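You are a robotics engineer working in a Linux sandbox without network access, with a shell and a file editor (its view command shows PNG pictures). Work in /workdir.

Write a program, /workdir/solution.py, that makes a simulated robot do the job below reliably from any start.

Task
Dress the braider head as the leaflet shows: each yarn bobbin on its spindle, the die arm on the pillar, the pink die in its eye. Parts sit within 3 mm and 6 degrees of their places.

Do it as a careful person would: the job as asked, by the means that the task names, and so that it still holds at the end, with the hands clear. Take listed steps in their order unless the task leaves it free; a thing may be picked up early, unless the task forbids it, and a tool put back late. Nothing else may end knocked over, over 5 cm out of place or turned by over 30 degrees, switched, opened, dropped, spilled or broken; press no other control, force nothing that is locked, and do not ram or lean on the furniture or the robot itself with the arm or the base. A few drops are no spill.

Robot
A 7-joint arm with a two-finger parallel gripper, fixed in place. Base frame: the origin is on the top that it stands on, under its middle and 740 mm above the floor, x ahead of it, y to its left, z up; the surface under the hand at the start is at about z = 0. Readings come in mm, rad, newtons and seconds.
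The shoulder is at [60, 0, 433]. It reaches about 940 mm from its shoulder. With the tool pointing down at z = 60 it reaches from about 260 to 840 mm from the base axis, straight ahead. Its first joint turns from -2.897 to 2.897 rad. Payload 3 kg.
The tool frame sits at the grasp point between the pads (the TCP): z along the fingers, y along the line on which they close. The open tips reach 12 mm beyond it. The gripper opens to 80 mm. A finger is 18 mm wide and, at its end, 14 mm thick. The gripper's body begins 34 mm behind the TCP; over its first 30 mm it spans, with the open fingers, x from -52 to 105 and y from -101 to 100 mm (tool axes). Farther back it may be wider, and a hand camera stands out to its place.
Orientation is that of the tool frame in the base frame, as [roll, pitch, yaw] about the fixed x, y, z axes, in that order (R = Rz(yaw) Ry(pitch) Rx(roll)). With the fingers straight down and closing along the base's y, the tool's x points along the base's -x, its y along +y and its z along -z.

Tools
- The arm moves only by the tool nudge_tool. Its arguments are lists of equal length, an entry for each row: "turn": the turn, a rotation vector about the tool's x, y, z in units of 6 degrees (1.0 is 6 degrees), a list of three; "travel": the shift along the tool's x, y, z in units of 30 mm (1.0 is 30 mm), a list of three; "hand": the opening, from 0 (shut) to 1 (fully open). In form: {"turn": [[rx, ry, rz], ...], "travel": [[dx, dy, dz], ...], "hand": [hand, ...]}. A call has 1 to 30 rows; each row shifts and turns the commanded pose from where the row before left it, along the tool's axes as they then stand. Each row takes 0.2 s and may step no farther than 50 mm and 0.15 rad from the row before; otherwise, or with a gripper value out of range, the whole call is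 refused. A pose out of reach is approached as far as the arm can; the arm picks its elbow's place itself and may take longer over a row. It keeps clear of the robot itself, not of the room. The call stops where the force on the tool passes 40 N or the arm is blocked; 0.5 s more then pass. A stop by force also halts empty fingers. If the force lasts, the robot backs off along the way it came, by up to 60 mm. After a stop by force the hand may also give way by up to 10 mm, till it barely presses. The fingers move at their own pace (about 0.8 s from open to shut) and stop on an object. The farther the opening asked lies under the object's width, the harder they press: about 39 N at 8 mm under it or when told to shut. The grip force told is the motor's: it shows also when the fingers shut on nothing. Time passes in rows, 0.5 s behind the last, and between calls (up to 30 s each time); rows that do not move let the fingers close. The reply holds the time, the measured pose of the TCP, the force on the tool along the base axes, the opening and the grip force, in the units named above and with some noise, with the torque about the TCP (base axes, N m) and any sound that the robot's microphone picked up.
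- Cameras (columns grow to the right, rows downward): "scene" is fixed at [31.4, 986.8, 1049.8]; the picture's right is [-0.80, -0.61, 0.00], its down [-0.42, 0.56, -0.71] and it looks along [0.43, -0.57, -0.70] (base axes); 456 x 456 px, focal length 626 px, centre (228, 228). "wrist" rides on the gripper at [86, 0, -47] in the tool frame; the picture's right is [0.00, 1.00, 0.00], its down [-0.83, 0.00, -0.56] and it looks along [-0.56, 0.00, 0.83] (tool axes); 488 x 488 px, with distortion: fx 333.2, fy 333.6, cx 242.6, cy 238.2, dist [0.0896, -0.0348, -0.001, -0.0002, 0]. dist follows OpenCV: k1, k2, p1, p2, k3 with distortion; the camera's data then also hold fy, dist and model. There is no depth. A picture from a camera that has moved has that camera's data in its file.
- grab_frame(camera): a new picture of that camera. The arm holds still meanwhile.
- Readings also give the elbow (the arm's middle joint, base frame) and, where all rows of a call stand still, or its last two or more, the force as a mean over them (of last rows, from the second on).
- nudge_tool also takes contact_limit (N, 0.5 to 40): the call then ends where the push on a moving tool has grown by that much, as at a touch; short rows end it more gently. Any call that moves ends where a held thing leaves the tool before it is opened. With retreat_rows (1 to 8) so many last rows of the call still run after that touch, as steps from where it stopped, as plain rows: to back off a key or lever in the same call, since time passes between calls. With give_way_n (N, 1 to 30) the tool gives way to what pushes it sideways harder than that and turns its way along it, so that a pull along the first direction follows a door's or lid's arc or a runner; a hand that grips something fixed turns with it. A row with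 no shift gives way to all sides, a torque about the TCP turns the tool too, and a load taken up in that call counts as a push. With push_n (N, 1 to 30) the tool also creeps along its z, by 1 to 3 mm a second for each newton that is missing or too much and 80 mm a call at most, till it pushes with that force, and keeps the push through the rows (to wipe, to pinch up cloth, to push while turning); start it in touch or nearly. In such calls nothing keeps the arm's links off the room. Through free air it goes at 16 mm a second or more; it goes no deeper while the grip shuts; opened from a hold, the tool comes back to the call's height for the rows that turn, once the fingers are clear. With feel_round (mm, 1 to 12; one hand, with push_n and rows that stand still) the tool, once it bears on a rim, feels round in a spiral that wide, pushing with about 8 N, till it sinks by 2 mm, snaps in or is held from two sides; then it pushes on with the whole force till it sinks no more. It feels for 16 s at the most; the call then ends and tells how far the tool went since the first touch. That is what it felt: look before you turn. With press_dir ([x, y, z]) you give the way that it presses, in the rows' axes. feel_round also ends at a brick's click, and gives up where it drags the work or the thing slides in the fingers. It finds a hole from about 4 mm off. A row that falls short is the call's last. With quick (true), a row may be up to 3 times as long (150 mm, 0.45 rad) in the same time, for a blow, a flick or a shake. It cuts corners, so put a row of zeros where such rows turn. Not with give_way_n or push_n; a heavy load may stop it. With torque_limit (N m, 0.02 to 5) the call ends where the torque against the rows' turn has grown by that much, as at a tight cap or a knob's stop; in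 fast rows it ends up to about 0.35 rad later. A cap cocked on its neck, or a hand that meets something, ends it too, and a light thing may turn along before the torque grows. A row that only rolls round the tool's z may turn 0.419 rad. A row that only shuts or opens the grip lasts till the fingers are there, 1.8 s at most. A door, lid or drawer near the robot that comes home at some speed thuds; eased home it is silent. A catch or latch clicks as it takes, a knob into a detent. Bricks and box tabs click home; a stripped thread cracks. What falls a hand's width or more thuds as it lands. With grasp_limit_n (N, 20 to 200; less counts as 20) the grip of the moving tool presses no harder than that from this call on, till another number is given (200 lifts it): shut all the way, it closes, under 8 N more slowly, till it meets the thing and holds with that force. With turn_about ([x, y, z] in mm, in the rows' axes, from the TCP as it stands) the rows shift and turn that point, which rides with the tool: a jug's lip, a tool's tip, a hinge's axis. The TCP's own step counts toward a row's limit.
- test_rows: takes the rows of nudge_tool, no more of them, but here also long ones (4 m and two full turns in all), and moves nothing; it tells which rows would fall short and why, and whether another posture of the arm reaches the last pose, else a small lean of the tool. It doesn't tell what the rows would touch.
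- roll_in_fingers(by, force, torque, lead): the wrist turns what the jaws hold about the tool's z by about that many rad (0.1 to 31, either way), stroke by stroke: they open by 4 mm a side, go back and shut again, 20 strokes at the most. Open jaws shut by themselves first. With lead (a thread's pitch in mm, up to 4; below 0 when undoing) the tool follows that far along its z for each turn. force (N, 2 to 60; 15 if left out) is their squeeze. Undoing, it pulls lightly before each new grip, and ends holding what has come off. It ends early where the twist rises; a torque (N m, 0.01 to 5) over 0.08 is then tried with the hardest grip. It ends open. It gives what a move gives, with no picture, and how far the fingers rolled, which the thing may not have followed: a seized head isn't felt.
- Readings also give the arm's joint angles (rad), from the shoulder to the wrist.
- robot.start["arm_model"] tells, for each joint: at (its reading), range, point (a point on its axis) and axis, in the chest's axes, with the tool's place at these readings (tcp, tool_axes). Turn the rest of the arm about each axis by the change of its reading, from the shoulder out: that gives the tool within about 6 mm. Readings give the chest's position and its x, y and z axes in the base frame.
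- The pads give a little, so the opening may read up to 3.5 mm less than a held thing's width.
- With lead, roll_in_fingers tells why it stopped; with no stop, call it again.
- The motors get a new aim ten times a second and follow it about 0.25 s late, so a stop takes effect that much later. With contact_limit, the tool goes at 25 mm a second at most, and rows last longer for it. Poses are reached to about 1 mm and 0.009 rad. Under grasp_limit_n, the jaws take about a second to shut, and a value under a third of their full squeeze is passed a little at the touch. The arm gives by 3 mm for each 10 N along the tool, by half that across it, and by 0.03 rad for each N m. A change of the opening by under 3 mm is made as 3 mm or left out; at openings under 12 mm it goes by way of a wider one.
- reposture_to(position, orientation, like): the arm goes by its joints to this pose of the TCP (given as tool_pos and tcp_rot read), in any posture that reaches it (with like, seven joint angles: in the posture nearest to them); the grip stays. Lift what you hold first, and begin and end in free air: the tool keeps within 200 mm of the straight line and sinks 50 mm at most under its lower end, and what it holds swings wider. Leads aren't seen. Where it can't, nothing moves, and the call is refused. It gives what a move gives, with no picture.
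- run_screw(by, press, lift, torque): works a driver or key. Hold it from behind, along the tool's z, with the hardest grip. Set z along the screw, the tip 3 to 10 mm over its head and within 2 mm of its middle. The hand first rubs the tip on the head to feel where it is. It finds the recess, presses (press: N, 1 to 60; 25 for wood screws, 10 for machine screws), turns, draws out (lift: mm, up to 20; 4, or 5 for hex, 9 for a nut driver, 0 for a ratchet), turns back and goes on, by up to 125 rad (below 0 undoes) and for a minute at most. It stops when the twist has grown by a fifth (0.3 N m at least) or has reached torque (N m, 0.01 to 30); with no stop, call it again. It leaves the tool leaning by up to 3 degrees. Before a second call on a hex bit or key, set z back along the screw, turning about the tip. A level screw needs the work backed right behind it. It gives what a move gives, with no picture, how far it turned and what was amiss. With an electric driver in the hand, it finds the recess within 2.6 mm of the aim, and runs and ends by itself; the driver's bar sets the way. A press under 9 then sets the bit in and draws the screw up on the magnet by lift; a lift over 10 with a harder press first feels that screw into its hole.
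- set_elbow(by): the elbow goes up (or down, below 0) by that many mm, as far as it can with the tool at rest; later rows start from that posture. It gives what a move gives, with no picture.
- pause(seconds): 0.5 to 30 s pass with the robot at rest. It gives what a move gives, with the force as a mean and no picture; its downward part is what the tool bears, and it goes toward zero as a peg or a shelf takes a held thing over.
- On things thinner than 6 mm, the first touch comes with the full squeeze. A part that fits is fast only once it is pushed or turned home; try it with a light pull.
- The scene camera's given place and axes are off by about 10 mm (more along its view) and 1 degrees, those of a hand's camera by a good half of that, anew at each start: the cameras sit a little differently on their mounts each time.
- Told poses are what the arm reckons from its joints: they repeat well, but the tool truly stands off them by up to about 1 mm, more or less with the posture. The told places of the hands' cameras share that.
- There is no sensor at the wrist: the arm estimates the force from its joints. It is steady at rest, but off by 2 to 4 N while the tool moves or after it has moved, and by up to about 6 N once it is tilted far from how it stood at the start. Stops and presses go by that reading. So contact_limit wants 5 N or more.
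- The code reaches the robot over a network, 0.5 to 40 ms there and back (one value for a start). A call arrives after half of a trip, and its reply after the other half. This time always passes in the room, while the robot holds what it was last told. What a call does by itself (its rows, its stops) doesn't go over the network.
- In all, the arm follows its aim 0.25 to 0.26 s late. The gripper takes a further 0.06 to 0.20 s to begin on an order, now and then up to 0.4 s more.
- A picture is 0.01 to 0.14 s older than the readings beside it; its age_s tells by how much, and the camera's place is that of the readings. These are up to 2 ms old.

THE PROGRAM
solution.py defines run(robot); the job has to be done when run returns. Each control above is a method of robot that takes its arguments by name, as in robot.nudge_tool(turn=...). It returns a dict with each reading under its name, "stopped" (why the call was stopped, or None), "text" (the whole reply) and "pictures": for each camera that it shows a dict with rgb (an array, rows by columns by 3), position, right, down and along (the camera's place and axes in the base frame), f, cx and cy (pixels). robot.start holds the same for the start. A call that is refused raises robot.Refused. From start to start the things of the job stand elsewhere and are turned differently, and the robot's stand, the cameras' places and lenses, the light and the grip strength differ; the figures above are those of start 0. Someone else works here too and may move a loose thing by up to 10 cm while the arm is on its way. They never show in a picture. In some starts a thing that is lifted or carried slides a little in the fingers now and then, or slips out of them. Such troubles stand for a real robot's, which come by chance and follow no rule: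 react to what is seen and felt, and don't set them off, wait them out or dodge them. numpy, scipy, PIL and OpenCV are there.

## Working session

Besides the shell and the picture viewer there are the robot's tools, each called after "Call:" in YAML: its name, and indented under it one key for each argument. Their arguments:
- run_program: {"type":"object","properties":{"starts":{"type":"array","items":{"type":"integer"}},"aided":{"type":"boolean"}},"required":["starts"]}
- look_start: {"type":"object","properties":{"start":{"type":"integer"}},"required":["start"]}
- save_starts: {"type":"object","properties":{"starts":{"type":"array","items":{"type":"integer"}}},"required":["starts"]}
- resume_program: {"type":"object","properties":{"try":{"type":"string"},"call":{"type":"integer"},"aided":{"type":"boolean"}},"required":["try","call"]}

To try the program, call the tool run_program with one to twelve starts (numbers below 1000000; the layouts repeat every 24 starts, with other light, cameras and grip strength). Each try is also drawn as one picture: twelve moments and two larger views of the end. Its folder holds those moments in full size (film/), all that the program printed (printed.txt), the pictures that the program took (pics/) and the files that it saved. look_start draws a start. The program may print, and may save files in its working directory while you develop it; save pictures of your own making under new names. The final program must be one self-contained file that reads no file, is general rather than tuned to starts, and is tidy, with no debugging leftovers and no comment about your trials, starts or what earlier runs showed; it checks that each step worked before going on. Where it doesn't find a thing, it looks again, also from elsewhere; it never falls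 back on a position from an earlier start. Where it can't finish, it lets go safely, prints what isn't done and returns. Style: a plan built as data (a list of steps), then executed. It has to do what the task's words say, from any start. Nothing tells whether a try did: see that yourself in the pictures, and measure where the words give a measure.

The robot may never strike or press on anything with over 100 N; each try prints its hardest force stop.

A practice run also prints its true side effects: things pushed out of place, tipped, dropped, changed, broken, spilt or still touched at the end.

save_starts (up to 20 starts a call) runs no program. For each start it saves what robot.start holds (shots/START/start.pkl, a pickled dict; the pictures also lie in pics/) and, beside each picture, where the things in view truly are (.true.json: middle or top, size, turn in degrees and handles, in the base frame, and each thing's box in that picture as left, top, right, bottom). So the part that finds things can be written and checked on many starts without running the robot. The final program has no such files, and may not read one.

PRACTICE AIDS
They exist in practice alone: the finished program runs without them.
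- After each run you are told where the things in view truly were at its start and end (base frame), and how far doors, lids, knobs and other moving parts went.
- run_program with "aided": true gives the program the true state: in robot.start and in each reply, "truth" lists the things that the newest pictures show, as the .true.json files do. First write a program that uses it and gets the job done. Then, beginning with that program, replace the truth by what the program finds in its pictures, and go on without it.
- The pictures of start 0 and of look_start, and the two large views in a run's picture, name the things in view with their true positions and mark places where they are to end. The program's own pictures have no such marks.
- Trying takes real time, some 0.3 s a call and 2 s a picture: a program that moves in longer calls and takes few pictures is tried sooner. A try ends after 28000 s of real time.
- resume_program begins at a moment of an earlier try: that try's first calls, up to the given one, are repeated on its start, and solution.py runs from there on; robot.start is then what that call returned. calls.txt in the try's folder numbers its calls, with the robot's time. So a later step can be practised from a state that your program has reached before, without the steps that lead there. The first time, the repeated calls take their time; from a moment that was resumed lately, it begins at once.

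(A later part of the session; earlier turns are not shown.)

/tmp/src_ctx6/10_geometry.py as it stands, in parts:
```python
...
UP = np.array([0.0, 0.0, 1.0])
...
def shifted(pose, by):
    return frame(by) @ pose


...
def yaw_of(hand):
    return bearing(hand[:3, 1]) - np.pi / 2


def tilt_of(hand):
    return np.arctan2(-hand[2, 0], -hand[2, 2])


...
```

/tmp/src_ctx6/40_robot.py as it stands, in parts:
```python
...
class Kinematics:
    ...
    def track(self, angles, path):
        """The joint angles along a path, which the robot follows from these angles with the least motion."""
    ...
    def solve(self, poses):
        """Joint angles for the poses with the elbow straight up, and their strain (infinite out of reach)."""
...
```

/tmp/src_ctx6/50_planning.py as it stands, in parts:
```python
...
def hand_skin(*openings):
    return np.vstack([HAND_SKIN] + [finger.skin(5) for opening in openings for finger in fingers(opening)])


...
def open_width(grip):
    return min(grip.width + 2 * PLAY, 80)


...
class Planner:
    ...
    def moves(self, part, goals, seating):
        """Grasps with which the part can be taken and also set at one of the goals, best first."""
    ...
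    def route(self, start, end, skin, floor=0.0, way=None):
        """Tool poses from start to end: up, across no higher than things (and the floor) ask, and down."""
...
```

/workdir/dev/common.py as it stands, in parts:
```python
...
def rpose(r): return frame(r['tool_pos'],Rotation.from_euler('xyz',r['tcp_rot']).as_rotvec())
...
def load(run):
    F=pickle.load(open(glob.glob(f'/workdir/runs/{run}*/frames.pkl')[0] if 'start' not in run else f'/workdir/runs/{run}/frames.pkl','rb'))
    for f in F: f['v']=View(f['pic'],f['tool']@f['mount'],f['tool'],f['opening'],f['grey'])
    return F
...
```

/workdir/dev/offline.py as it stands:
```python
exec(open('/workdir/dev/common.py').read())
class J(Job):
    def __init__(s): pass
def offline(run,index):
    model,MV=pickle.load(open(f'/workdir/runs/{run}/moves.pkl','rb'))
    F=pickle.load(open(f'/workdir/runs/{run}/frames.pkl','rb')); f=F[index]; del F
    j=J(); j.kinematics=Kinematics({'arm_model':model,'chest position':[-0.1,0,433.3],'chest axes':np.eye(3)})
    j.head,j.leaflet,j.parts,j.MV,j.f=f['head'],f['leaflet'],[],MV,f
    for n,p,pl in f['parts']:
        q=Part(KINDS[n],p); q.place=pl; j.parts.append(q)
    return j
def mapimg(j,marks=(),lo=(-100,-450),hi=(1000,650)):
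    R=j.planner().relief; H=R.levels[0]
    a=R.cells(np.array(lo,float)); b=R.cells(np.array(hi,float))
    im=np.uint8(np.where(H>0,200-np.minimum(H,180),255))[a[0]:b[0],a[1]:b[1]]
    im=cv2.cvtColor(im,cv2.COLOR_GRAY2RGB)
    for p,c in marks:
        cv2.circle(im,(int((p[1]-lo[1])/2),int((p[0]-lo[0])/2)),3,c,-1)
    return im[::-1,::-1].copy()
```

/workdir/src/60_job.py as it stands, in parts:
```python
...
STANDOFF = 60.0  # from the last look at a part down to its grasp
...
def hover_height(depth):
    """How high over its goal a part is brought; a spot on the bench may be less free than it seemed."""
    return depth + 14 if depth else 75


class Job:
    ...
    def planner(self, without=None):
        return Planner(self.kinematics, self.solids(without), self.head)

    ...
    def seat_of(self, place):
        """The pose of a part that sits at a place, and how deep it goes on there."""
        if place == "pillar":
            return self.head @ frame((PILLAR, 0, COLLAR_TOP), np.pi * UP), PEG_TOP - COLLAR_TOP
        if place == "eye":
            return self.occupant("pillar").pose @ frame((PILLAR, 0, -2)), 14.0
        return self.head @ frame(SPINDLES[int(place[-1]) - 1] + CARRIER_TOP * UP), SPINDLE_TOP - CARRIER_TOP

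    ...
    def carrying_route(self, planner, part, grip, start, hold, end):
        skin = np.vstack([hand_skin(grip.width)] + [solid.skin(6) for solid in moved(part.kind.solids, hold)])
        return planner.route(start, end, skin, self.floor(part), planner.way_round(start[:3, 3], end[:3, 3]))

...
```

Call:
run_program:
  starts: [36,37,38,39,40,41,42,43,44,45,46,47]

```text
start 36: the program ran to its end; ended at 587 s after 388 calls; force stops 0; side effects: none; picture: runs/032_start36/film.png
truly, at the start (base frame, mm): yarn bobbin middle [392.0, -25.0, 35.0], turned -135.0 degrees; yarn bobbin middle [607.0, -280.0, 35.0], turned -152.0 degrees; yarn bobbin middle [570.0, -197.0, 35.0], turned 56.0 degrees; yarn bobbin middle [712.0, -349.0, 35.0], turned 31.0 degrees; yarn bobbin middle [432.0, -97.0, 35.0], turned 113.0 degrees; yarn bobbin middle [602.0, -501.0, 35.0], turned 24.0 degrees; yarn bobbin middle [548.0, -367.0, 35.0], turned 120.0 degrees; yarn bobbin middle [200.0, -192.0, 35.0], turned -163.0 degrees; die arm middle [232.0, 54.0, 12.0], turned -114.0 degrees; braiding die middle [469.0, -50.0, 14.0], turned -48.0 degrees; braider leaflet middle [357.0, -610.0, 133.0], turned 137.0 degrees
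truly, at the end (base frame, mm): yarn bobbin middle [323.0, -212.0, 81.0], turned -135.0 degrees; yarn bobbin middle [486.0, -213.0, 81.0], turned -119.0 degrees; yarn bobbin middle [438.0, -164.0, 81.0], turned 41.0 degrees; yarn bobbin middle [370.0, -165.0, 81.0], turned 40.0 degrees; yarn bobbin middle [486.0, -280.0, 81.0], turned 53.0 degrees; yarn bobbin middle [439.0, -328.0, 81.0], turned 23.0 degrees; yarn bobbin middle [371.0, -327.0, 81.0], turned 105.0 degrees; yarn bobbin middle [323.0, -280.0, 81.0], turned -55.0 degrees; die arm middle [353.0, -298.0, 146.0], turned 135.0 degrees; braiding die middle [405.0, -246.0, 144.0], turned -78.0 degrees; braider leaflet middle [357.0, -610.0, 133.0], turned 137.0 degrees
Setback at the spindle 3: the white bobbin is no longer where it was
Setback at the spindle 3: stopped in row 4: the held thing left the tool; the commanded pose is now the measured one

start 37: the program ran to its end; ended at 530 s after 332 calls; force stops 0; side effects: none; picture: runs/032_start37/film.png
truly, at the start (base frame, mm): yarn bobbin middle [720.0, 133.0, 35.0], turned 22.0 degrees; yarn bobbin middle [635.0, 272.0, 35.0], turned 129.0 degrees; yarn bobbin middle [662.0, 340.0, 35.0], turned -70.0 degrees; yarn bobbin middle [747.0, 278.0, 35.0], turned 150.0 degrees; yarn bobbin middle [359.0, 354.0, 35.0], turned 45.0 degrees; yarn bobbin middle [847.0, 167.0, 35.0], turned 61.0 degrees; yarn bobbin middle [738.0, 370.0, 35.0], turned -136.0 degrees; yarn bobbin middle [267.0, 261.0, 35.0], turned 14.0 degrees; die arm middle [266.0, 137.0, 12.0], turned 35.0 degrees; braiding die middle [269.0, 317.0, 14.0], turned -108.0 degrees
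truly, at the end (base frame, mm): yarn bobbin middle [542.0, 246.0, 81.0], turned 37.0 degrees; yarn bobbin middle [494.0, 293.0, 81.0], turned 114.0 degrees; yarn bobbin middle [427.0, 293.0, 81.0], turned -26.0 degrees; yarn bobbin middle [542.0, 178.0, 81.0], turned 147.0 degrees; yarn bobbin middle [379.0, 178.0, 81.0], turned 31.0 degrees; yarn bobbin middle [427.0, 131.0, 81.0], turned 31.0 degrees; yarn bobbin middle [494.0, 131.0, 81.0], turned -152.0 degrees; yarn bobbin middle [379.0, 246.0, 81.0], turned 46.0 degrees; die arm middle [460.0, 139.0, 146.0], turned -180.0 degrees; braiding die middle [460.0, 212.0, 144.0], turned -138.0 degrees

start 38: the program ran to its end; ended at 779 s after 458 calls; force stops 0; side effects: none; picture: runs/032_start38/film.png
truly, at the start (base frame, mm): yarn bobbin middle [278.0, -15.0, 35.0], turned 153.0 degrees; yarn bobbin middle [255.0, 71.0, 35.0], turned 1.0 degrees; yarn bobbin middle [595.0, 315.0, 35.0], turned -176.0 degrees; yarn bobbin middle [225.0, 162.0, 35.0], turned 125.0 degrees; yarn bobbin middle [542.0, 451.0, 35.0], turned -104.0 degrees; yarn bobbin middle [219.0, -92.0, 35.0], turned 161.0 degrees; yarn bobbin middle [372.0, 50.0, 35.0], turned 132.0 degrees; yarn bobbin middle [741.0, 442.0, 35.0], turned -141.0 degrees; die arm middle [479.0, 527.0, 12.0], turned 113.0 degrees; braiding die middle [534.0, 181.0, 14.0], turned -4.0 degrees; braider leaflet middle [30.0, 412.0, 133.0], turned 31.0 degrees
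truly, at the end (base frame, mm): yarn bobbin middle [357.0, 221.0, 81.0], turned 123.0 degrees; yarn bobbin middle [308.0, 269.0, 81.0], turned 49.0 degrees; yarn bobbin middle [472.0, 270.0, 81.0], turned -176.0 degrees; yarn bobbin middle [356.0, 384.0, 81.0], turned 129.0 degrees; yarn bobbin middle [424.0, 385.0, 81.0], turned -104.0 degrees; yarn bobbin middle [424.0, 222.0, 81.0], turned 157.0 degrees; yarn bobbin middle [309.0, 337.0, 81.0], turned 133.0 degrees; yarn bobbin middle [471.0, 337.0, 81.0], turned 117.0 degrees; die arm middle [338.0, 355.0, 146.0], turned 45.0 degrees; braiding die middle [390.0, 302.0, 144.0], turned 6.0 degrees
Setback at the spindle 5: the arm fell short of its aim
Setback at the spindle 5: stopped in row 12: the held thing left the tool; the commanded pose is now the measured one

start 39: the program ran to its end; ended at 722 s after 437 calls; force stops 0; side effects: none; picture: runs/032_start39/film.png
truly, at the start (base frame, mm): yarn bobbin middle [585.0, 338.0, 35.0], turned -162.0 degrees; yarn bobbin middle [777.0, 331.0, 35.0], turned 108.0 degrees; yarn bobbin middle [464.0, 358.0, 35.0], turned 1.0 degrees; yarn bobbin middle [673.0, 191.0, 35.0], turned -161.0 degrees; yarn bobbin middle [211.0, 297.0, 35.0], turned 30.0 degrees; yarn bobbin middle [518.0, 367.0, 35.0], turned 28.0 degrees; yarn bobbin middle [893.0, 233.0, 35.0], turned 60.0 degrees; yarn bobbin middle [407.0, 379.0, 35.0], turned 179.0 degrees; die arm middle [260.0, 84.0, 12.0], turned 130.0 degrees; braiding die middle [283.0, 294.0, 14.0], turned 21.0 degrees
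truly, at the end (base frame, mm): yarn bobbin middle [541.0, 245.0, 81.0], turned -146.0 degrees; yarn bobbin middle [542.0, 179.0, 81.0], turned 113.0 degrees; yarn bobbin middle [426.0, 293.0, 81.0], turned 61.0 degrees; yarn bobbin middle [426.0, 131.0, 81.0], turned -131.0 degrees; yarn bobbin middle [379.0, 178.0, 81.0], turned 30.0 degrees; yarn bobbin middle [494.0, 294.0, 81.0], turned -13.0 degrees; yarn bobbin middle [494.0, 131.0, 81.0], turned 180.0 degrees; yarn bobbin middle [378.0, 246.0, 81.0], turned 166.0 degrees; die arm middle [460.0, 139.0, 146.0], turned -180.0 degrees; braiding die middle [460.0, 212.0, 144.0], turned -8.0 degrees
Setback at the spindle 1: the white bobbin is no longer where it was

start 40: the program ran to its end; ended at 535 s after 331 calls; force stops 0; side effects: none; picture: runs/032_start40/film.png
truly, at the start (base frame, mm): yarn bobbin middle [769.0, -435.0, 35.0], turned 76.0 degrees; yarn bobbin middle [678.0, -332.0, 35.0], turned 1.0 degrees; yarn bobbin middle [294.0, 102.0, 35.0], turned 27.0 degrees; yarn bobbin middle [653.0, -425.0, 35.0], turned 162.0 degrees; yarn bobbin middle [415.0, 45.0, 35.0], turned -6.0 degrees; yarn bobbin middle [742.0, -174.0, 35.0], turned -15.0 degrees; yarn bobbin middle [603.0, -280.0, 35.0], turned 55.0 degrees; yarn bobbin middle [524.0, 12.0, 35.0], turned -93.0 degrees; die arm middle [318.0, -46.0, 12.0], turned 115.0 degrees; braiding die middle [316.0, 182.0, 14.0], turned -86.0 degrees; braider leaflet middle [363.0, -563.0, 133.0], turned 137.0 degrees
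truly, at the end (base frame, mm): yarn bobbin middle [557.0, -209.0, 81.0], turned -74.0 degrees; yarn bobbin middle [509.0, -257.0, 81.0], turned 2.0 degrees; yarn bobbin middle [509.0, -94.0, 81.0], turned 41.0 degrees; yarn bobbin middle [395.0, -209.0, 81.0], turned 164.0 degrees; yarn bobbin middle [394.0, -142.0, 81.0], turned -36.0 degrees; yarn bobbin middle [556.0, -142.0, 81.0], turned -15.0 degrees; yarn bobbin middle [441.0, -257.0, 81.0], turned 55.0 degrees; yarn bobbin middle [441.0, -94.0, 81.0], turned -106.0 degrees; die arm middle [423.0, -228.0, 146.0], turned 135.0 degrees; braiding die middle [475.0, -175.0, 144.0], turned -146.0 degrees

start 41: the program ran to its end; ended at 529 s after 325 calls; force stops 0; side effects: none; picture: runs/032_start41/film.png
truly, at the start (base frame, mm): yarn bobbin middle [116.0, -702.0, 35.0], turned -146.0 degrees; yarn bobbin middle [364.0, -599.0, 35.0], turned -113.0 degrees; yarn bobbin middle [251.0, -385.0, 35.0], turned 85.0 degrees; yarn bobbin middle [282.0, -628.0, 35.0], turned -150.0 degrees; yarn bobbin middle [247.0, -326.0, 35.0], turned -98.0 degrees; yarn bobbin middle [248.0, -804.0, 35.0], turned 4.0 degrees; yarn bobbin middle [197.0, -732.0, 35.0], turned 57.0 degrees; yarn bobbin middle [310.0, -364.0, 35.0], turned -72.0 degrees; die arm middle [149.0, -235.0, 12.0], turned -23.0 degrees; braiding die middle [261.0, -173.0, 14.0], turned -102.0 degrees
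truly, at the end (base frame, mm): yarn bobbin middle [195.0, -591.0, 81.0], turned -101.0 degrees; yarn bobbin middle [243.0, -544.0, 81.0], turned -128.0 degrees; yarn bobbin middle [244.0, -477.0, 81.0], turned 115.0 degrees; yarn bobbin middle [81.0, -476.0, 81.0], turned -30.0 degrees; yarn bobbin middle [128.0, -428.0, 81.0], turned -98.0 degrees; yarn bobbin middle [128.0, -592.0, 81.0], turned -126.0 degrees; yarn bobbin middle [81.0, -544.0, 81.0], turned 32.0 degrees; yarn bobbin middle [195.0, -429.0, 81.0], turned -115.0 degrees; die arm middle [88.0, -510.0, 146.0], turned 90.0 degrees; braiding die middle [162.0, -511.0, 144.0], turned -147.0 degrees; braider leaflet middle [-64.0, -813.0, 133.0], turned 103.0 degrees

start 42: the program ran to its end; ended at 644 s after 388 calls; force stops 0; side effects: none; picture: runs/032_start42/film.png
truly, at the start (base frame, mm): yarn bobbin middle [278.0, -573.0, 35.0], turned 5.0 degrees; yarn bobbin middle [182.0, -762.0, 35.0], turned 100.0 degrees; yarn bobbin middle [15.0, -231.0, 35.0], turned -119.0 degrees; yarn bobbin middle [122.0, -587.0, 35.0], turned 123.0 degrees; yarn bobbin middle [264.0, -135.0, 35.0], turned 141.0 degrees; yarn bobbin middle [272.0, -822.0, 35.0], turned -57.0 degrees; yarn bobbin middle [224.0, -678.0, 35.0], turned -95.0 degrees; yarn bobbin middle [270.0, -68.0, 35.0], turned 74.0 degrees; die arm middle [330.0, -324.0, 12.0], turned 165.0 degrees; braiding die middle [223.0, -235.0, 14.0], turned -172.0 degrees
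truly, at the end (base frame, mm): yarn bobbin middle [196.0, -492.0, 81.0], turned 5.0 degrees; yarn bobbin middle [196.0, -329.0, 81.0], turned 115.0 degrees; yarn bobbin middle [81.0, -443.0, 81.0], turned -90.0 degrees; yarn bobbin middle [128.0, -491.0, 81.0], turned 48.0 degrees; yarn bobbin middle [129.0, -329.0, 81.0], turned -20.0 degrees; yarn bobbin middle [243.0, -444.0, 81.0], turned -118.0 degrees; yarn bobbin middle [244.0, -376.0, 81.0], turned -80.0 degrees; yarn bobbin middle [81.0, -376.0, 81.0], turned 33.0 degrees; die arm middle [88.0, -410.0, 146.0], turned 90.0 degrees; braiding die middle [162.0, -410.0, 144.0], turned 158.0 degrees
Setback at the spindle 2: the red bobbin is no longer where it was

start 43: the program ran to its end; ended at 590 s after 381 calls; force stops 0; side effects: none; picture: runs/032_start43/film.png
truly, at the start (base frame, mm): yarn bobbin middle [436.0, -636.0, 35.0], turned -99.0 degrees; yarn bobbin middle [394.0, -707.0, 35.0], turned -102.0 degrees; yarn bobbin middle [282.0, 40.0, 35.0], turned 41.0 degrees; yarn bobbin middle [358.0, -236.0, 35.0], turned -80.0 degrees; yarn bobbin middle [40.0, -272.0, 35.0], turned -119.0 degrees; yarn bobbin middle [252.0, -635.0, 35.0], turned 28.0 degrees; yarn bobbin middle [438.0, -503.0, 35.0], turned -178.0 degrees; yarn bobbin middle [159.0, -302.0, 35.0], turned -22.0 degrees; die arm middle [348.0, -142.0, 12.0], turned 105.0 degrees; braiding die middle [201.0, -247.0, 14.0], turned 82.0 degrees; braider leaflet middle [2.0, -757.0, 133.0], turned 84.0 degrees
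truly, at the end (base frame, mm): yarn bobbin middle [296.0, -492.0, 81.0], turned -110.0 degrees; yarn bobbin middle [344.0, -444.0, 81.0], turned -128.0 degrees; yarn bobbin middle [344.0, -377.0, 81.0], turned 42.0 degrees; yarn bobbin middle [296.0, -328.0, 81.0], turned -49.0 degrees; yarn bobbin middle [228.0, -329.0, 81.0], turned -74.0 degrees; yarn bobbin middle [229.0, -492.0, 81.0], turned 33.0 degrees; yarn bobbin middle [181.0, -444.0, 81.0], turned 169.0 degrees; yarn bobbin middle [181.0, -376.0, 81.0], turned -97.0 degrees; die arm middle [188.0, -410.0, 146.0], turned 90.0 degrees; braiding die middle [262.0, -409.0, 144.0], turned 82.0 degrees
Setback at the spindle 4: the blue bobbin is no longer where it was
Setback at the pillar: the die arm is no longer where it was

start 44: the program ran to its end; ended at 553 s after 352 calls; force stops 0; side effects: none; picture: runs/032_start44/film.png
truly, at the start (base frame, mm): yarn bobbin middle [607.0, -134.0, 35.0], turned -131.0 degrees; yarn bobbin middle [587.0, -487.0, 35.0], turned -26.0 degrees; yarn bobbin middle [505.0, -91.0, 35.0], turned -89.0 degrees; yarn bobbin middle [661.0, -334.0, 35.0], turned 64.0 degrees; yarn bobbin middle [272.0, 72.0, 35.0], turned 175.0 degrees; yarn bobbin middle [766.0, -403.0, 35.0], turned -154.0 degrees; yarn bobbin middle [722.0, -489.0, 35.0], turned 66.0 degrees; yarn bobbin middle [374.0, 17.0, 35.0], turned 169.0 degrees; die arm middle [238.0, -159.0, 12.0], turned -170.0 degrees; braiding die middle [407.0, -109.0, 14.0], turned -52.0 degrees; braider leaflet middle [367.0, -559.0, 133.0], turned 152.0 degrees
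truly, at the end (base frame, mm): yarn bobbin middle [556.0, -279.0, 81.0], turned -160.0 degrees; yarn bobbin middle [394.0, -279.0, 81.0], turned -25.0 degrees; yarn bobbin middle [509.0, -164.0, 81.0], turned -159.0 degrees; yarn bobbin middle [557.0, -212.0, 81.0], turned 54.0 degrees; yarn bobbin middle [394.0, -212.0, 81.0], turned 40.0 degrees; yarn bobbin middle [509.0, -328.0, 81.0], turned 74.0 degrees; yarn bobbin middle [441.0, -328.0, 81.0], turned -134.0 degrees; yarn bobbin middle [442.0, -165.0, 81.0], turned 140.0 degrees; die arm middle [423.0, -298.0, 146.0], turned 135.0 degrees; braiding die middle [475.0, -246.0, 144.0], turned -127.0 degrees; braider leaflet middle [367.0, -559.0, 133.0], turned 152.0 degrees
Setback at the spindle 6: the red bobbin is no longer where it was

start 45: the program ran to its end; ended at 557 s after 338 calls; force stops 0; side effects: none; picture: runs/032_start45/film.png
truly, at the start (base frame, mm): yarn bobbin middle [711.0, 372.0, 35.0], turned 20.0 degrees; yarn bobbin middle [781.0, 358.0, 35.0], turned 75.0 degrees; yarn bobbin middle [154.0, 329.0, 35.0], turned -149.0 degrees; yarn bobbin middle [679.0, 300.0, 35.0], turned -100.0 degrees; yarn bobbin middle [313.0, 296.0, 35.0], turned -63.0 degrees; yarn bobbin middle [639.0, 211.0, 35.0], turned -48.0 degrees; yarn bobbin middle [714.0, 154.0, 35.0], turned -119.0 degrees; yarn bobbin middle [76.0, 375.0, 35.0], turned -10.0 degrees; die arm middle [280.0, 23.0, 12.0], turned 11.0 degrees; braiding die middle [316.0, 391.0, 14.0], turned 18.0 degrees
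truly, at the end (base frame, mm): yarn bobbin middle [541.0, 246.0, 81.0], turned 20.0 degrees; yarn bobbin middle [494.0, 294.0, 81.0], turned 29.0 degrees; yarn bobbin middle [427.0, 294.0, 81.0], turned 166.0 degrees; yarn bobbin middle [426.0, 131.0, 81.0], turned -114.0 degrees; yarn bobbin middle [378.0, 179.0, 81.0], turned -48.0 degrees; yarn bobbin middle [541.0, 179.0, 81.0], turned -141.0 degrees; yarn bobbin middle [494.0, 131.0, 81.0], turned -118.0 degrees; yarn bobbin middle [378.0, 245.0, 81.0], turned -67.0 degrees; die arm middle [460.0, 139.0, 146.0], turned -180.0 degrees; braiding die middle [460.0, 212.0, 144.0], turned -12.0 degrees

start 46: the program ran to its end; ended at 6173 s after 4787 calls; force stops 0; side effects: none; picture: runs/032_start46/film.png
truly, at the start (base frame, mm): yarn bobbin middle [570.0, 358.0, 35.0], turned 135.0 degrees; yarn bobbin middle [591.0, 96.0, 35.0], turned 150.0 degrees; yarn bobbin middle [283.0, 295.0, 35.0], turned 106.0 degrees; yarn bobbin middle [626.0, 184.0, 35.0], turned -69.0 degrees; yarn bobbin middle [390.0, 375.0, 35.0], turned -100.0 degrees; yarn bobbin middle [641.0, 268.0, 35.0], turned -127.0 degrees; yarn bobbin middle [867.0, 263.0, 35.0], turned 117.0 degrees; yarn bobbin middle [156.0, 336.0, 35.0], turned -118.0 degrees; die arm middle [297.0, 93.0, 12.0], turned 156.0 degrees; braiding die middle [214.0, 347.0, 14.0], turned 130.0 degrees
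truly, at the end (base frame, mm): yarn bobbin middle [541.0, 246.0, 81.0], turned 135.0 degrees; yarn bobbin middle [426.0, 132.0, 81.0], turned -33.0 degrees; yarn bobbin middle [426.0, 294.0, 81.0], turned 91.0 degrees; yarn bobbin middle [542.0, 179.0, 81.0], turned -35.0 degrees; yarn bobbin middle [379.0, 178.0, 81.0], turned -70.0 degrees; yarn bobbin middle [494.0, 293.0, 81.0], turned -48.0 degrees; yarn bobbin middle [494.0, 131.0, 81.0], turned -77.0 degrees; yarn bobbin middle [378.0, 246.0, 81.0], turned -146.0 degrees; die arm middle [411.0, 143.0, 128.0], turned 175.0 degrees; braiding die middle [214.0, 347.0, 14.0], turned 130.0 degrees
Setback at the pillar: the arm fell short of its aim
Setback at the pillar: no die arm was found
Setback at the pillar: no die arm was found
Setback at the pillar: no die arm was found
Setback at the pillar: no die arm was found
Setback at the pillar: no die arm was found
Setback at the pillar: no die arm was found
Setback at the pillar: no die arm was found
Setback at the pillar: no die arm was found
Setback at the pillar: no die arm was found
Setback at the pillar: no die arm was found
Setback at the pillar: no die arm was found
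Setback at the pillar: no die arm was found
Setback at the pillar: no die arm was found
Setback at the pillar: no die arm was found
Setback at the pillar: no die arm was found
Setback at the pillar: no die arm was found
Setback at the pillar: no die arm was found
Setback at the pillar: no die arm was found
Setback at the pillar: no die arm was found
Setback at the pillar: no die arm was found
Setback at the pillar: no die arm was found
Setback at the pillar: no die arm was found
Setback at the pillar: no die arm was found
Setback at the pillar: no die arm was found
Setback at the pillar: no die arm was found
Setback at the pillar: no die arm was found
Setback at the pillar: no die arm was found
Setback at the pillar: no die arm was found
Setback at the pillar: no die arm was found
Not done: die arm at the pillar
Not done: die at the eye

start 47: the program ran to its end; ended at 538 s after 332 calls; force stops 0; side effects: none; picture: runs/032_start47/film.png
truly, at the start (base frame, mm): yarn bobbin middle [354.0, -287.0, 35.0], turned -89.0 degrees; yarn bobbin middle [107.0, -627.0, 35.0], turned 33.0 degrees; yarn bobbin middle [333.0, -563.0, 35.0], turned -28.0 degrees; yarn bobbin middle [63.0, -470.0, 35.0], turned -6.0 degrees; yarn bobbin middle [272.0, -557.0, 35.0], turned 97.0 degrees; yarn bobbin middle [192.0, -824.0, 35.0], turned 174.0 degrees; yarn bobbin middle [280.0, -758.0, 35.0], turned 103.0 degrees; yarn bobbin middle [280.0, -142.0, 35.0], turned 45.0 degrees; die arm middle [19.0, -208.0, 12.0], turned -123.0 degrees; braiding die middle [364.0, -341.0, 14.0], turned 179.0 degrees; braider leaflet middle [-137.0, -581.0, 133.0], turned 85.0 degrees
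truly, at the end (base frame, mm): yarn bobbin middle [179.0, -329.0, 81.0], turned -134.0 degrees; yarn bobbin middle [178.0, -491.0, 81.0], turned 50.0 degrees; yarn bobbin middle [294.0, -377.0, 81.0], turned -28.0 degrees; yarn bobbin middle [131.0, -377.0, 81.0], turned -170.0 degrees; yarn bobbin middle [246.0, -492.0, 81.0], turned 127.0 degrees; yarn bobbin middle [294.0, -444.0, 81.0], turned 129.0 degrees; yarn bobbin middle [131.0, -444.0, 81.0], turned -138.0 degrees; yarn bobbin middle [245.0, -329.0, 81.0], turned 17.0 degrees; die arm middle [138.0, -410.0, 146.0], turned 90.0 degrees; braiding die middle [212.0, -410.0, 144.0], turned 165.0 degrees
```

```bash
cd /workdir; n=$(grep -n "fell short of its aim" runs/032_start46/log.txt | head -1 | cut -d: -f1); sed -n "$((n-22)),$((n+30))p" runs/032_start46/log.txt | cut -c1-330
```

```text
  fit q=0.87 moved [0.3 0.2 0.1] blue bobbin [427.5 293.3  81.1] tilt 0.6
  fit q=0.86 moved [ 0.7  0.3 -0.4] blue bobbin [494.9 130.6  80.7] tilt 0.2
  fit q=0.91 moved [ 0.1  0.4 -2. ] white bobbin [426.9 130.8  79. ] tilt 0.2
  fit q=0.86 moved [ 0.   0.2 -1. ] white bobbin [379.5 245.7  80. ] tilt 0.6
  fit q=0.80 moved [ 0.3 -0.  -0.7] white bobbin [494.8 292.9  80.3] tilt 0.4
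  fit q=0.91 moved [0.4 0.5 0.1] white bobbin [542.3 178.3  81.2] tilt 0.4
STEP Step(part='die arm', place='pillar', needs=('spindle 1', 'spindle 2', 'spindle 3', 'spindle 4', 'spindle 5', 'spindle 6', 'spindle 7', 'spindle 8'))
    271 nudge 4  t=452 [493.5 229.4 334.8] F [-4.7 -0.5 -0.7] o 79.4 0.1 q [ 0.5  0.2  0.   2.  -0.   1.4  0. ]  
    272 repos 0  t=453 [372.2 123.4 335. ] F [-5.9  0.3 -2.6] o 79.4 0.1 q [ 0.4 -0.1 -0.   2.4  0.   1.4  0. ]  
    273 nudge 4  t=455 [372.2 123.5 335. ] F [-5.8  0.2 -2.4] o 79.4 0.0 q [ 0.4 -0.1 -0.   2.4  0.   1.4  0. ]  
  picture 57
  noticed ['die[215, 348, 14]', 'die a[297, 93, 8]']
  moves 15 ['5.4/16/0/32', '5.6/16/0/32', '5.6/24/0/32']
    276 nudge 11  t=458 [267.1  24.9  76.7] F [-2.  -1.7 -0.4] o 53.6 0.2 q [ 0.5  0.5 -0.4  2.8 -1.6  0.1  0.5]  
  picture 58
  fit q=0.93 moved [ 0.5 -0.2 -0.2] die arm [297.9  92.8  11.7] tilt 0.1 yaw 65.8
    278 nudge 5  t=460 [267.2  25.   67.9] F [-2.8 -0.5 -0.1] o 53.6 0.0 q [ 0.5  0.5 -0.4  2.8 -1.7  0.   0.6]  
    279 nudge 14 {'contact_limit': 10} t=463 [267.2  25.1  15.5] F [-3.6 -1.5 -0.3] o 53.6 0.0 q [ 0.2  0.7 -0.2  2.6 -2.   0.1  1. ]  
    280 nudge 1  t=465 [267.2  25.1  15.5] F [-3.3 -1.2 -0.2] o 31.9 33.5 q [ 0.2  0.7 -0.2  2.6 -2.   0.1  1. ]  
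    281 nudge 2  t=466 [267.1  25.1  15.5] F [-3.6 -0.9 -1.1] o 31.9 33.1 q [ 0.3  0.7 -0.2  2.6 -2.   0.1  1. ]  
  picture 59
    283 nudge 24  t=471 [400.1  70.6 188.9] F [-1.7 -1.9 -3.5] o 31.9 32.9 q [ 1.1  0.6 -0.8  2.3 -2.9 -0.6  1.7]  ['out of reach, approached as far as the arm can: row 19 (row 19: joint 5, 6 at its end (1 is at the shoulder); short by 7.0 mm and 0.017 rad)']
SETBACK in attempt the arm fell short of its aim
RECOVER
    284 nudge 6  t=472 [398.1  69.5 194.5] F [-3.1 -0.2 -2.6] o 31.9 32.8 q [ 1.1  0.6 -0.8  2.3 -2.9 -0.6  1.7]  ['out of reach, approached as far as the arm can: row 3 (row 3: joint 5, 6 at its end (1 is at the shoulder); short by 7.0 mm and 0.017 rad)']
    285 nudge 21  t=473 [406.6  69.1 194.1] F [-2.4 -0.6 -2.3] o 31.9 33.1 q [ 1.1  0.6 -0.8  2.3 -2.9 -0.6  1.7]  ['out of reach, approached as far as the arm can: row 2 (row 2: joint 5, 6 at its end (1 is at the shoulder); short by 17.0 mm and 0.035 rad)']
    286 nudge 20 {'contact_limit': 8} t=477 [406.   68.  130.1] F [-2.6 -1.  -2.9] o 31.9 33.0 q [ 1.   0.7 -0.8  2.3 -2.5 -0.5  1.4] stopped in row 16: the force on the tool changed by as much as was asked; the commanded pose now lies on the row's line, as far along as the tool got 
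    287 nudge 1  t=478 [402.9  69.1 130.5] F [-9.2  0.9 -0.8] o 52.4 0.0 q [ 1.1  0.7 -0.8  2.3 -2.5 -0.5  1.4]  
    288 nudge 2  t=478 [402.9  69.1 130.5] F [-9.3  0.6 -0.8] o 52.4 0.0 q [ 1.1  0.7 -0.8  2.3 -2.5 -0.5  1.4]  
    289 test_rows would fall short: row 1, 2, 3, 4, 5, 6, 7 (row 1: joint 5, 6 at its end (1 is at the shoulder); short by 22.0 mm and 0.0 rad; another posture of the arm reaches the last pose)
    290 test_rows would fall short: row 1, 7 (row 1: joint 5, 6 at its end (1 is at the shoulder); short by 22.0 mm and 0.0 rad; another posture of the arm reaches the last pose)
    291 test_rows would fall short: row 1 (row 1: joint 5, 6 at its end (1 is at the shoulder); short by 22.0 mm and 0.0 rad; another posture of the arm reaches the last pose)
    292 test_rows would fall short: row 1, 2, 3, 4, 5, 6, 7 (row 1: joint 5, 6 at its end (1 is at the shoulder); short by 22.0 mm and 0.0 rad; another posture of the arm reaches the last pose)
    293 test_rows would fall short: row 1, 2, 3, 4, 5, 6, 7, 8, 9, 10, 11, 12, 13, 14, 15 (row 1: joint 5, 6 at its end (1 is at the shoulder); short by 22.0 mm and 0.0 rad; another posture of the arm reaches the last 
    294 test_rows would fall short: row 1, 2, 3, 15 (row 1: joint 5, 6 at its end (1 is at the shoulder); short by 22.0 mm and 0.0 rad; another posture of the arm reaches the last pose)
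    295 test_rows would fall short: row 1 (row 1: joint 5, 6 at its end (1 is at the shoulder); short by 22.0 mm and 0.0 rad; another posture of the arm reaches the last pose)
    296 test_rows would fall short: row 1, 2, 3, 4, 5, 6, 7, 8, 9, 10, 11, 12, 13, 14, 15 (row 1: joint 5, 6 at its end (1 is at the shoulder); short by 22.0 mm and 0.0 rad; another posture of the arm reaches the last 
    297 test_rows would fall short: row 5, 6, 7 (row 5: joint 5, 6 at its end (1 is at the shoulder); short by 6.0 mm and 0.017 rad; another posture of the arm reaches the last pose)
    298 test_rows would fall short: row 7 (row 7: joint 5, 6 at its end (1 is at the shoulder); short by 14.0 mm and 0.0 rad; another posture of the arm reaches the last pose)
    300 nudge 14  t=482 [431.2  73.4 335.8] F [ 1.7  1.3 -2.3] o 54.0 0.1 q [ 0.9 -0.7 -0.8  2.9 -1.5  0.7 -0. ]  
    301 nudge 1  t=483 [431.2  73.4 335.8] F [ 1.6  1.2 -2.2] o 79.8 0.1 q [ 0.9 -0.7 -0.8  2.9 -1.5  0.7 -0. ]  
    302 nudge 2  t=484 [431.2  73.4 335.8] F [ 1.7  1.5 -2.4] o 79.8 0.0 q [ 0.9 -0.7 -0.8  2.9 -1.5  0.7 -0. ]  
    303 repos 0  t=487 [430.8  76.2 334.4] F [-4.9 -1.6 -1. ] o 79.8 0.0 q [ 0.2 -0.1  0.   2.4  0.   1.3  0. ]  
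    304 nudge 4  t=489 [430.8  76.  334.5] F [-5.  -1.7 -0.8] o 79.8 0.1 q [ 0.2 -0.1  0.   2.4  0.   1.3  0. ]  
  picture 60
  noticed ['die[215, 348, 14]']
    306 repos 0  t=490 [428.3  77.4 334.7] F [-5.1 -1.6 -1.4] o 79.8 0.1 q [ 0.2 -0.1  0.   2.4  0.   1.3  0. ]  
    307 nudge 4  t=491 [428.4  77.4 334.8] F [-5.2 -1.8 -1.3] o 79.8 0.0 q [ 0.2 -0.1  0.   2.4  0.   1.3  0. ]  
  picture 61
  noticed ['die[215, 348, 14]']
    309 repos 0  t=493 [469.8 135.6 334.8] F [-3.4  0.3 -0.5] o 79.8 0.1 q [ 0.2 -0.1  0.1  2.4  0.1  1.   0.5]  
    310 nudge 4  t=494 [469.8 135.3 334.8] F [-3.4  0.2 -0.5] o 79.8 0.2 q [ 0.2 -0.1  0.1  2.4  0.1  1.   0.5]  
    311 nudge 5  t=496 [469.7 135.3 279.5] F [-3.7 -1.4 -0.1] o 79.8 0.0 q [ 0.2 -0.   0.1  2.5  0.2  0.8  0.5]  
```

```bash
cd /workdir; n=$(grep -n "fell short of its aim" runs/032_start38/log.txt | head -1 | cut -d: -f1); sed -n "$((n-10)),$((n+4))p" runs/032_start38/log.txt | cut -c1-330; grep -c "" runs/032_start46/log.txt; grep -l "out of reach" runs/0{26,27,28,29,30,32}*/log.txt
```

```text
  fit q=0.87 moved [-0.2  0.1 -0.2] white bobbin [219.4 -91.6  36.1] tilt 0.9
  hold [-22.8   0.   50.8] [ 20.3 154.7   4.3] NOW white bobbin [424.1 221.1 172.9] tilt 0.2
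    228 nudge 4  t=374 [424.6 221.2 187.8] F [ 2.2 -2.8  1.9] o 33.9 37.7 q [ 1.3  0.4 -0.8  2.3  0.6  1.   0. ]  
    229 nudge 12 {'contact_limit': 8} t=377 [425.1 221.9 172.7] F [ 4.2 -1.4  3.2] o 33.9 37.7 q [ 1.3  0.5 -0.8  2.3  0.7  1.  -0. ]  
    230 nudge 16 {'contact_limit': 8} t=378 [427.  221.8 161.1] F [ 0.8 -1.6  0.1] o 33.9 37.9 q [ 1.3  0.5 -0.8  2.3  0.7  1.  -0. ] stopped in row 5: the force on the tool changed by as much as was asked; the commanded pose now lies on the row's line, as far along as the tool got 
    231 nudge 24 {'contact_limit': 18} t=380 [432.9 222.5 153.3] F [ 1.8 -1.9  0.4] o 33.9 37.7 q [ 1.3  0.5 -0.8  2.3  0.7  0.9 -0.1] stopped in row 7: the force on the tool changed by as much as was asked; the commanded pose now lies on the row's line, as far along as the tool got 
    232 nudge 9  t=383 [431.5 222.1 192.4] F [ 0.8 -2.7 -1.9] o 33.5 37.0 q [ 1.3  0.4 -0.8  2.3  0.6  1.   0. ]  
    233 nudge 4  t=384 [431.5 222.  192.4] F [ 0.7 -2.7 -1.9] o 33.5 37.1 q [ 1.3  0.4 -0.8  2.3  0.6  1.   0. ]  
    234 nudge 4  t=386 [431.5 222.  192.4] F [ 0.7 -2.6 -1.9] o 33.5 36.8 q [ 1.3  0.4 -0.8  2.3  0.6  1.   0. ]  
    235 nudge 4  t=387 [431.5 222.  192.4] F [ 0.7 -2.6 -1.8] o 33.5 36.9 q [ 1.3  0.4 -0.8  2.3  0.6  1.   0. ]  
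SETBACK in attempt the arm fell short of its aim
RECOVER
    236 nudge 6  t=389 [431.  221.9 212.7] F [ 0.3 -2.  -2.5] o 33.5 37.0 q [ 1.4  0.4 -0.9  2.3  0.6  1.   0.1]  
    237 nudge 21  t=394 [623.6 367.2 130. ] F [-0.2 -1.8  0.3] o 33.5 36.7 q [ 0.9  1.1 -0.6  1.3  0.8  1.3  0.4]  
  picture 50
5528
runs/029_start131/log.txt
runs/032_start46/log.txt
```

```bash
cd /workdir; python3 - <<'P'
exec(open('/workdir/dev/offline.py').read())
rows=[]
for p in sorted(glob.glob('/workdir/runs/0[23]*_start*/moves.pkl')):
    r=p.split('/')[-2]
    if int(r[:3])<29: continue
    model,MV=pickle.load(open(p,'rb')); Q=np.array([m[2]['joint angles'] for m in MV]); lim=np.array(model['range']).T
    rows.append((abs(Q[:,4]).max().round(2),Q[:,5].min().round(2),np.minimum(Q-lim[0],lim[1]-Q).min(0).round(2),r))
for x in sorted(rows,key=lambda x:-x[0])[:12]: print(*x)
print(np.percentile([x[0] for x in rows],[25,50,75,90]))
j=offline('032_start46',58)
part=[p for p in j.parts if p.kind.name=='die arm'][0]
k=[n for n,m in enumerate(j.MV) if abs(np.array(m[2]['tool_pos'])-[372.2,123.5,335]).max()<.3][-1]
start=rpose(j.MV[k][2]); q0=j.MV[k][2]['joint angles']
seat,depth=j.seat_of('pillar'); crowded,cleared=j.planner(),j.planner(part)
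for move in cleared.moves(part,[seat],True):
    stance,tool,grip=move.grasp; hold=inv(tool)@stance; release=move.goal@inv(hold)
    approach=crowded.route(start,shifted(tool,STANDOFF*UP),hand_skin(open_width(grip)),70)
    carry=j.carrying_route(cleared,part,grip,tool,hold,shifted(release,hover_height(depth)*UP))
    A=j.kinematics.track(q0,[start,*approach[::3],tool]); B=j.kinematics.track(A[-1],[tool,*carry[::3],carry[-1],release])
    print(f'{move.cost:.1f}',np.degrees([yaw_of(tool),tilt_of(tool)]).round(),grip.point,'grasp',A[-1][3:].round(1),'end',B[-1][3:].round(1),'max5',abs(B[:,4]).max().round(1),'nominal',j.kinematics.solve([tool])[0][0][3:].round(1))
P
```

```text
2.87 -0.36 [ 0.6   0.32  2.38  0.17 -0.01  0.22  0.48] 032_start41
2.87 -0.57 [ 1.09  0.08  1.45  0.12 -0.01  0.    0.35] 032_start46
2.27 -0.07 [1.01 0.12 1.55 0.03 0.59 0.51 0.39] 029_start128
2.25 0.05 [1.3  0.42 1.98 0.22 0.61 0.63 0.44] 032_start45
2.13 -0.08 [1.77 0.55 2.2  0.09 0.73 0.5  0.43] 032_start36
1.98 0.1 [1.1  0.37 1.72 0.09 0.88 0.67 0.43] 032_start44
1.94 0.07 [0.4  0.26 1.82 0.13 0.93 0.64 0.44] 032_start47
1.91 -0.08 [1.5  0.1  1.73 0.09 0.95 0.49 0.25] 030_start144
1.9 -0.09 [1.51 0.13 1.31 0.09 0.96 0.48 0.3 ] 029_start120
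1.89 -0.09 [1.49 0.13 1.31 0.08 0.97 0.49 0.3 ] 030_start120
1.88 -0.01 [1.68 0.26 2.3  0.01 0.98 0.56 0.44] 032_start37
1.7 -0.0 [1.06 0.38 0.53 0.01 1.17 0.57 0.44] 032_start38
[1.11 1.36 1.89 2.19]
5.4 [ 66. -16.] (0, 0, 12) grasp [ 2.6 -2.   0.1  1. ] end [ 2.6 -0.4  0.3 -1. ] max5 2.0 nominal [ 2.7 -1.9  0.3  0.8]
5.6 [-24. -16.] (0, 0, 27.5) grasp [ 2.8  1.2 -0.2 -0.7] end [2.5 0.1 0.6 0. ] max5 1.3 nominal [ 2.7  1.6  0.2 -0.9]
5.6 [-24. -24.] (0, 0, 27.5) grasp [ 2.8  0.9  0.2 -0.4] end [2.4 0.1 0.8 0. ] max5 0.9 nominal [ 2.7  1.2  0.3 -0.5]
5.7 [66. -8.] (0, 0, 12) grasp [ 2.6 -2.3  0.2  1.1] end [ 2.7 -0.2  0.2 -1.2] max5 2.3 nominal [ 2.6 -2.4  0.2  1.2]
5.7 [ 66. -24.] (0, 0, 12) grasp [ 2.7 -1.4  0.1  0.5] end [ 2.6 -0.8  0.5 -0.6] max5 1.3 nominal [ 2.7 -1.6  0.4  0.6]
5.8 [-24. -32.] (0, 0, 27.5) grasp [ 2.7  0.7  0.4 -0.2] end [2.3 0.1 1.  0. ] max5 0.7 nominal [ 2.7  0.8  0.4 -0.3]
6.1 [-24. -40.] (0, 0, 27.5) grasp [ 2.7  0.6  0.6 -0.2] end [2.2 0.1 1.2 0. ] max5 0.6 nominal [ 2.7  0.6  0.6 -0.1]
6.1 [ 66. -32.] (0, 0, 12) grasp [ 2.7 -1.1  0.3  0.3] end [ 2.5 -0.9  0.7 -0.5] max5 1.1 nominal [ 2.7 -1.3  0.5  0.4]
6.5 [ 66. -40.] (0, 0, 12) grasp [ 2.7 -0.9  0.5  0.2] end [ 2.5 -0.9  0.8 -0.4] max5 0.9 nominal [ 2.7 -1.1  0.6  0.3]
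6.6 [-24. -48.] (0, 0, 27.5) grasp [ 2.6  0.6  0.8 -0.2] end [2.1 0.1 1.4 0. ] max5 0.5 nominal [ 2.6  0.5  0.7 -0.1]
6.7 [-204.   32.] (0, 0, 27.5) grasp [ 2.8 -0.4  0.3 -2.6] end [ 2.3 -0.4  1.1 -2.7] max5 0.4 nominal [ 2.7  0.8  0.4 -3.4]
8.1 [-204.    8.] (0, 0, 27.5) grasp [ 2.6 -2.3  0.1 -0.7] end [ 2.  -2.5 -0.6 -0.4] max5 2.6 nominal [ 3.  -0.1 -0.4 -2.6]
8.3 [-114.  -16.] (0, 0, 12) grasp [ 2.7  2.5  0.6 -0.3] end [2.6 1.  0.4 0.8] max5 2.4 nominal [ 2.7  2.5  0.4 -0.5]
8.4 [-24.  -8.] (0, 0, 27.5) grasp [ 2.9  0.9 -0.6 -0.5] end [ 2.6 -0.6  0.5  0.6] max5 1.7 nominal [ 3.  -0.1 -0.4  0.6]
9.0 [ 66. -48.] (0, 0, 12) grasp [ 2.6 -0.8  0.6  0.1] end [ 2.4 -0.9  1.  -0.4] max5 0.9 nominal [ 2.6 -0.9  0.7  0.2]
```

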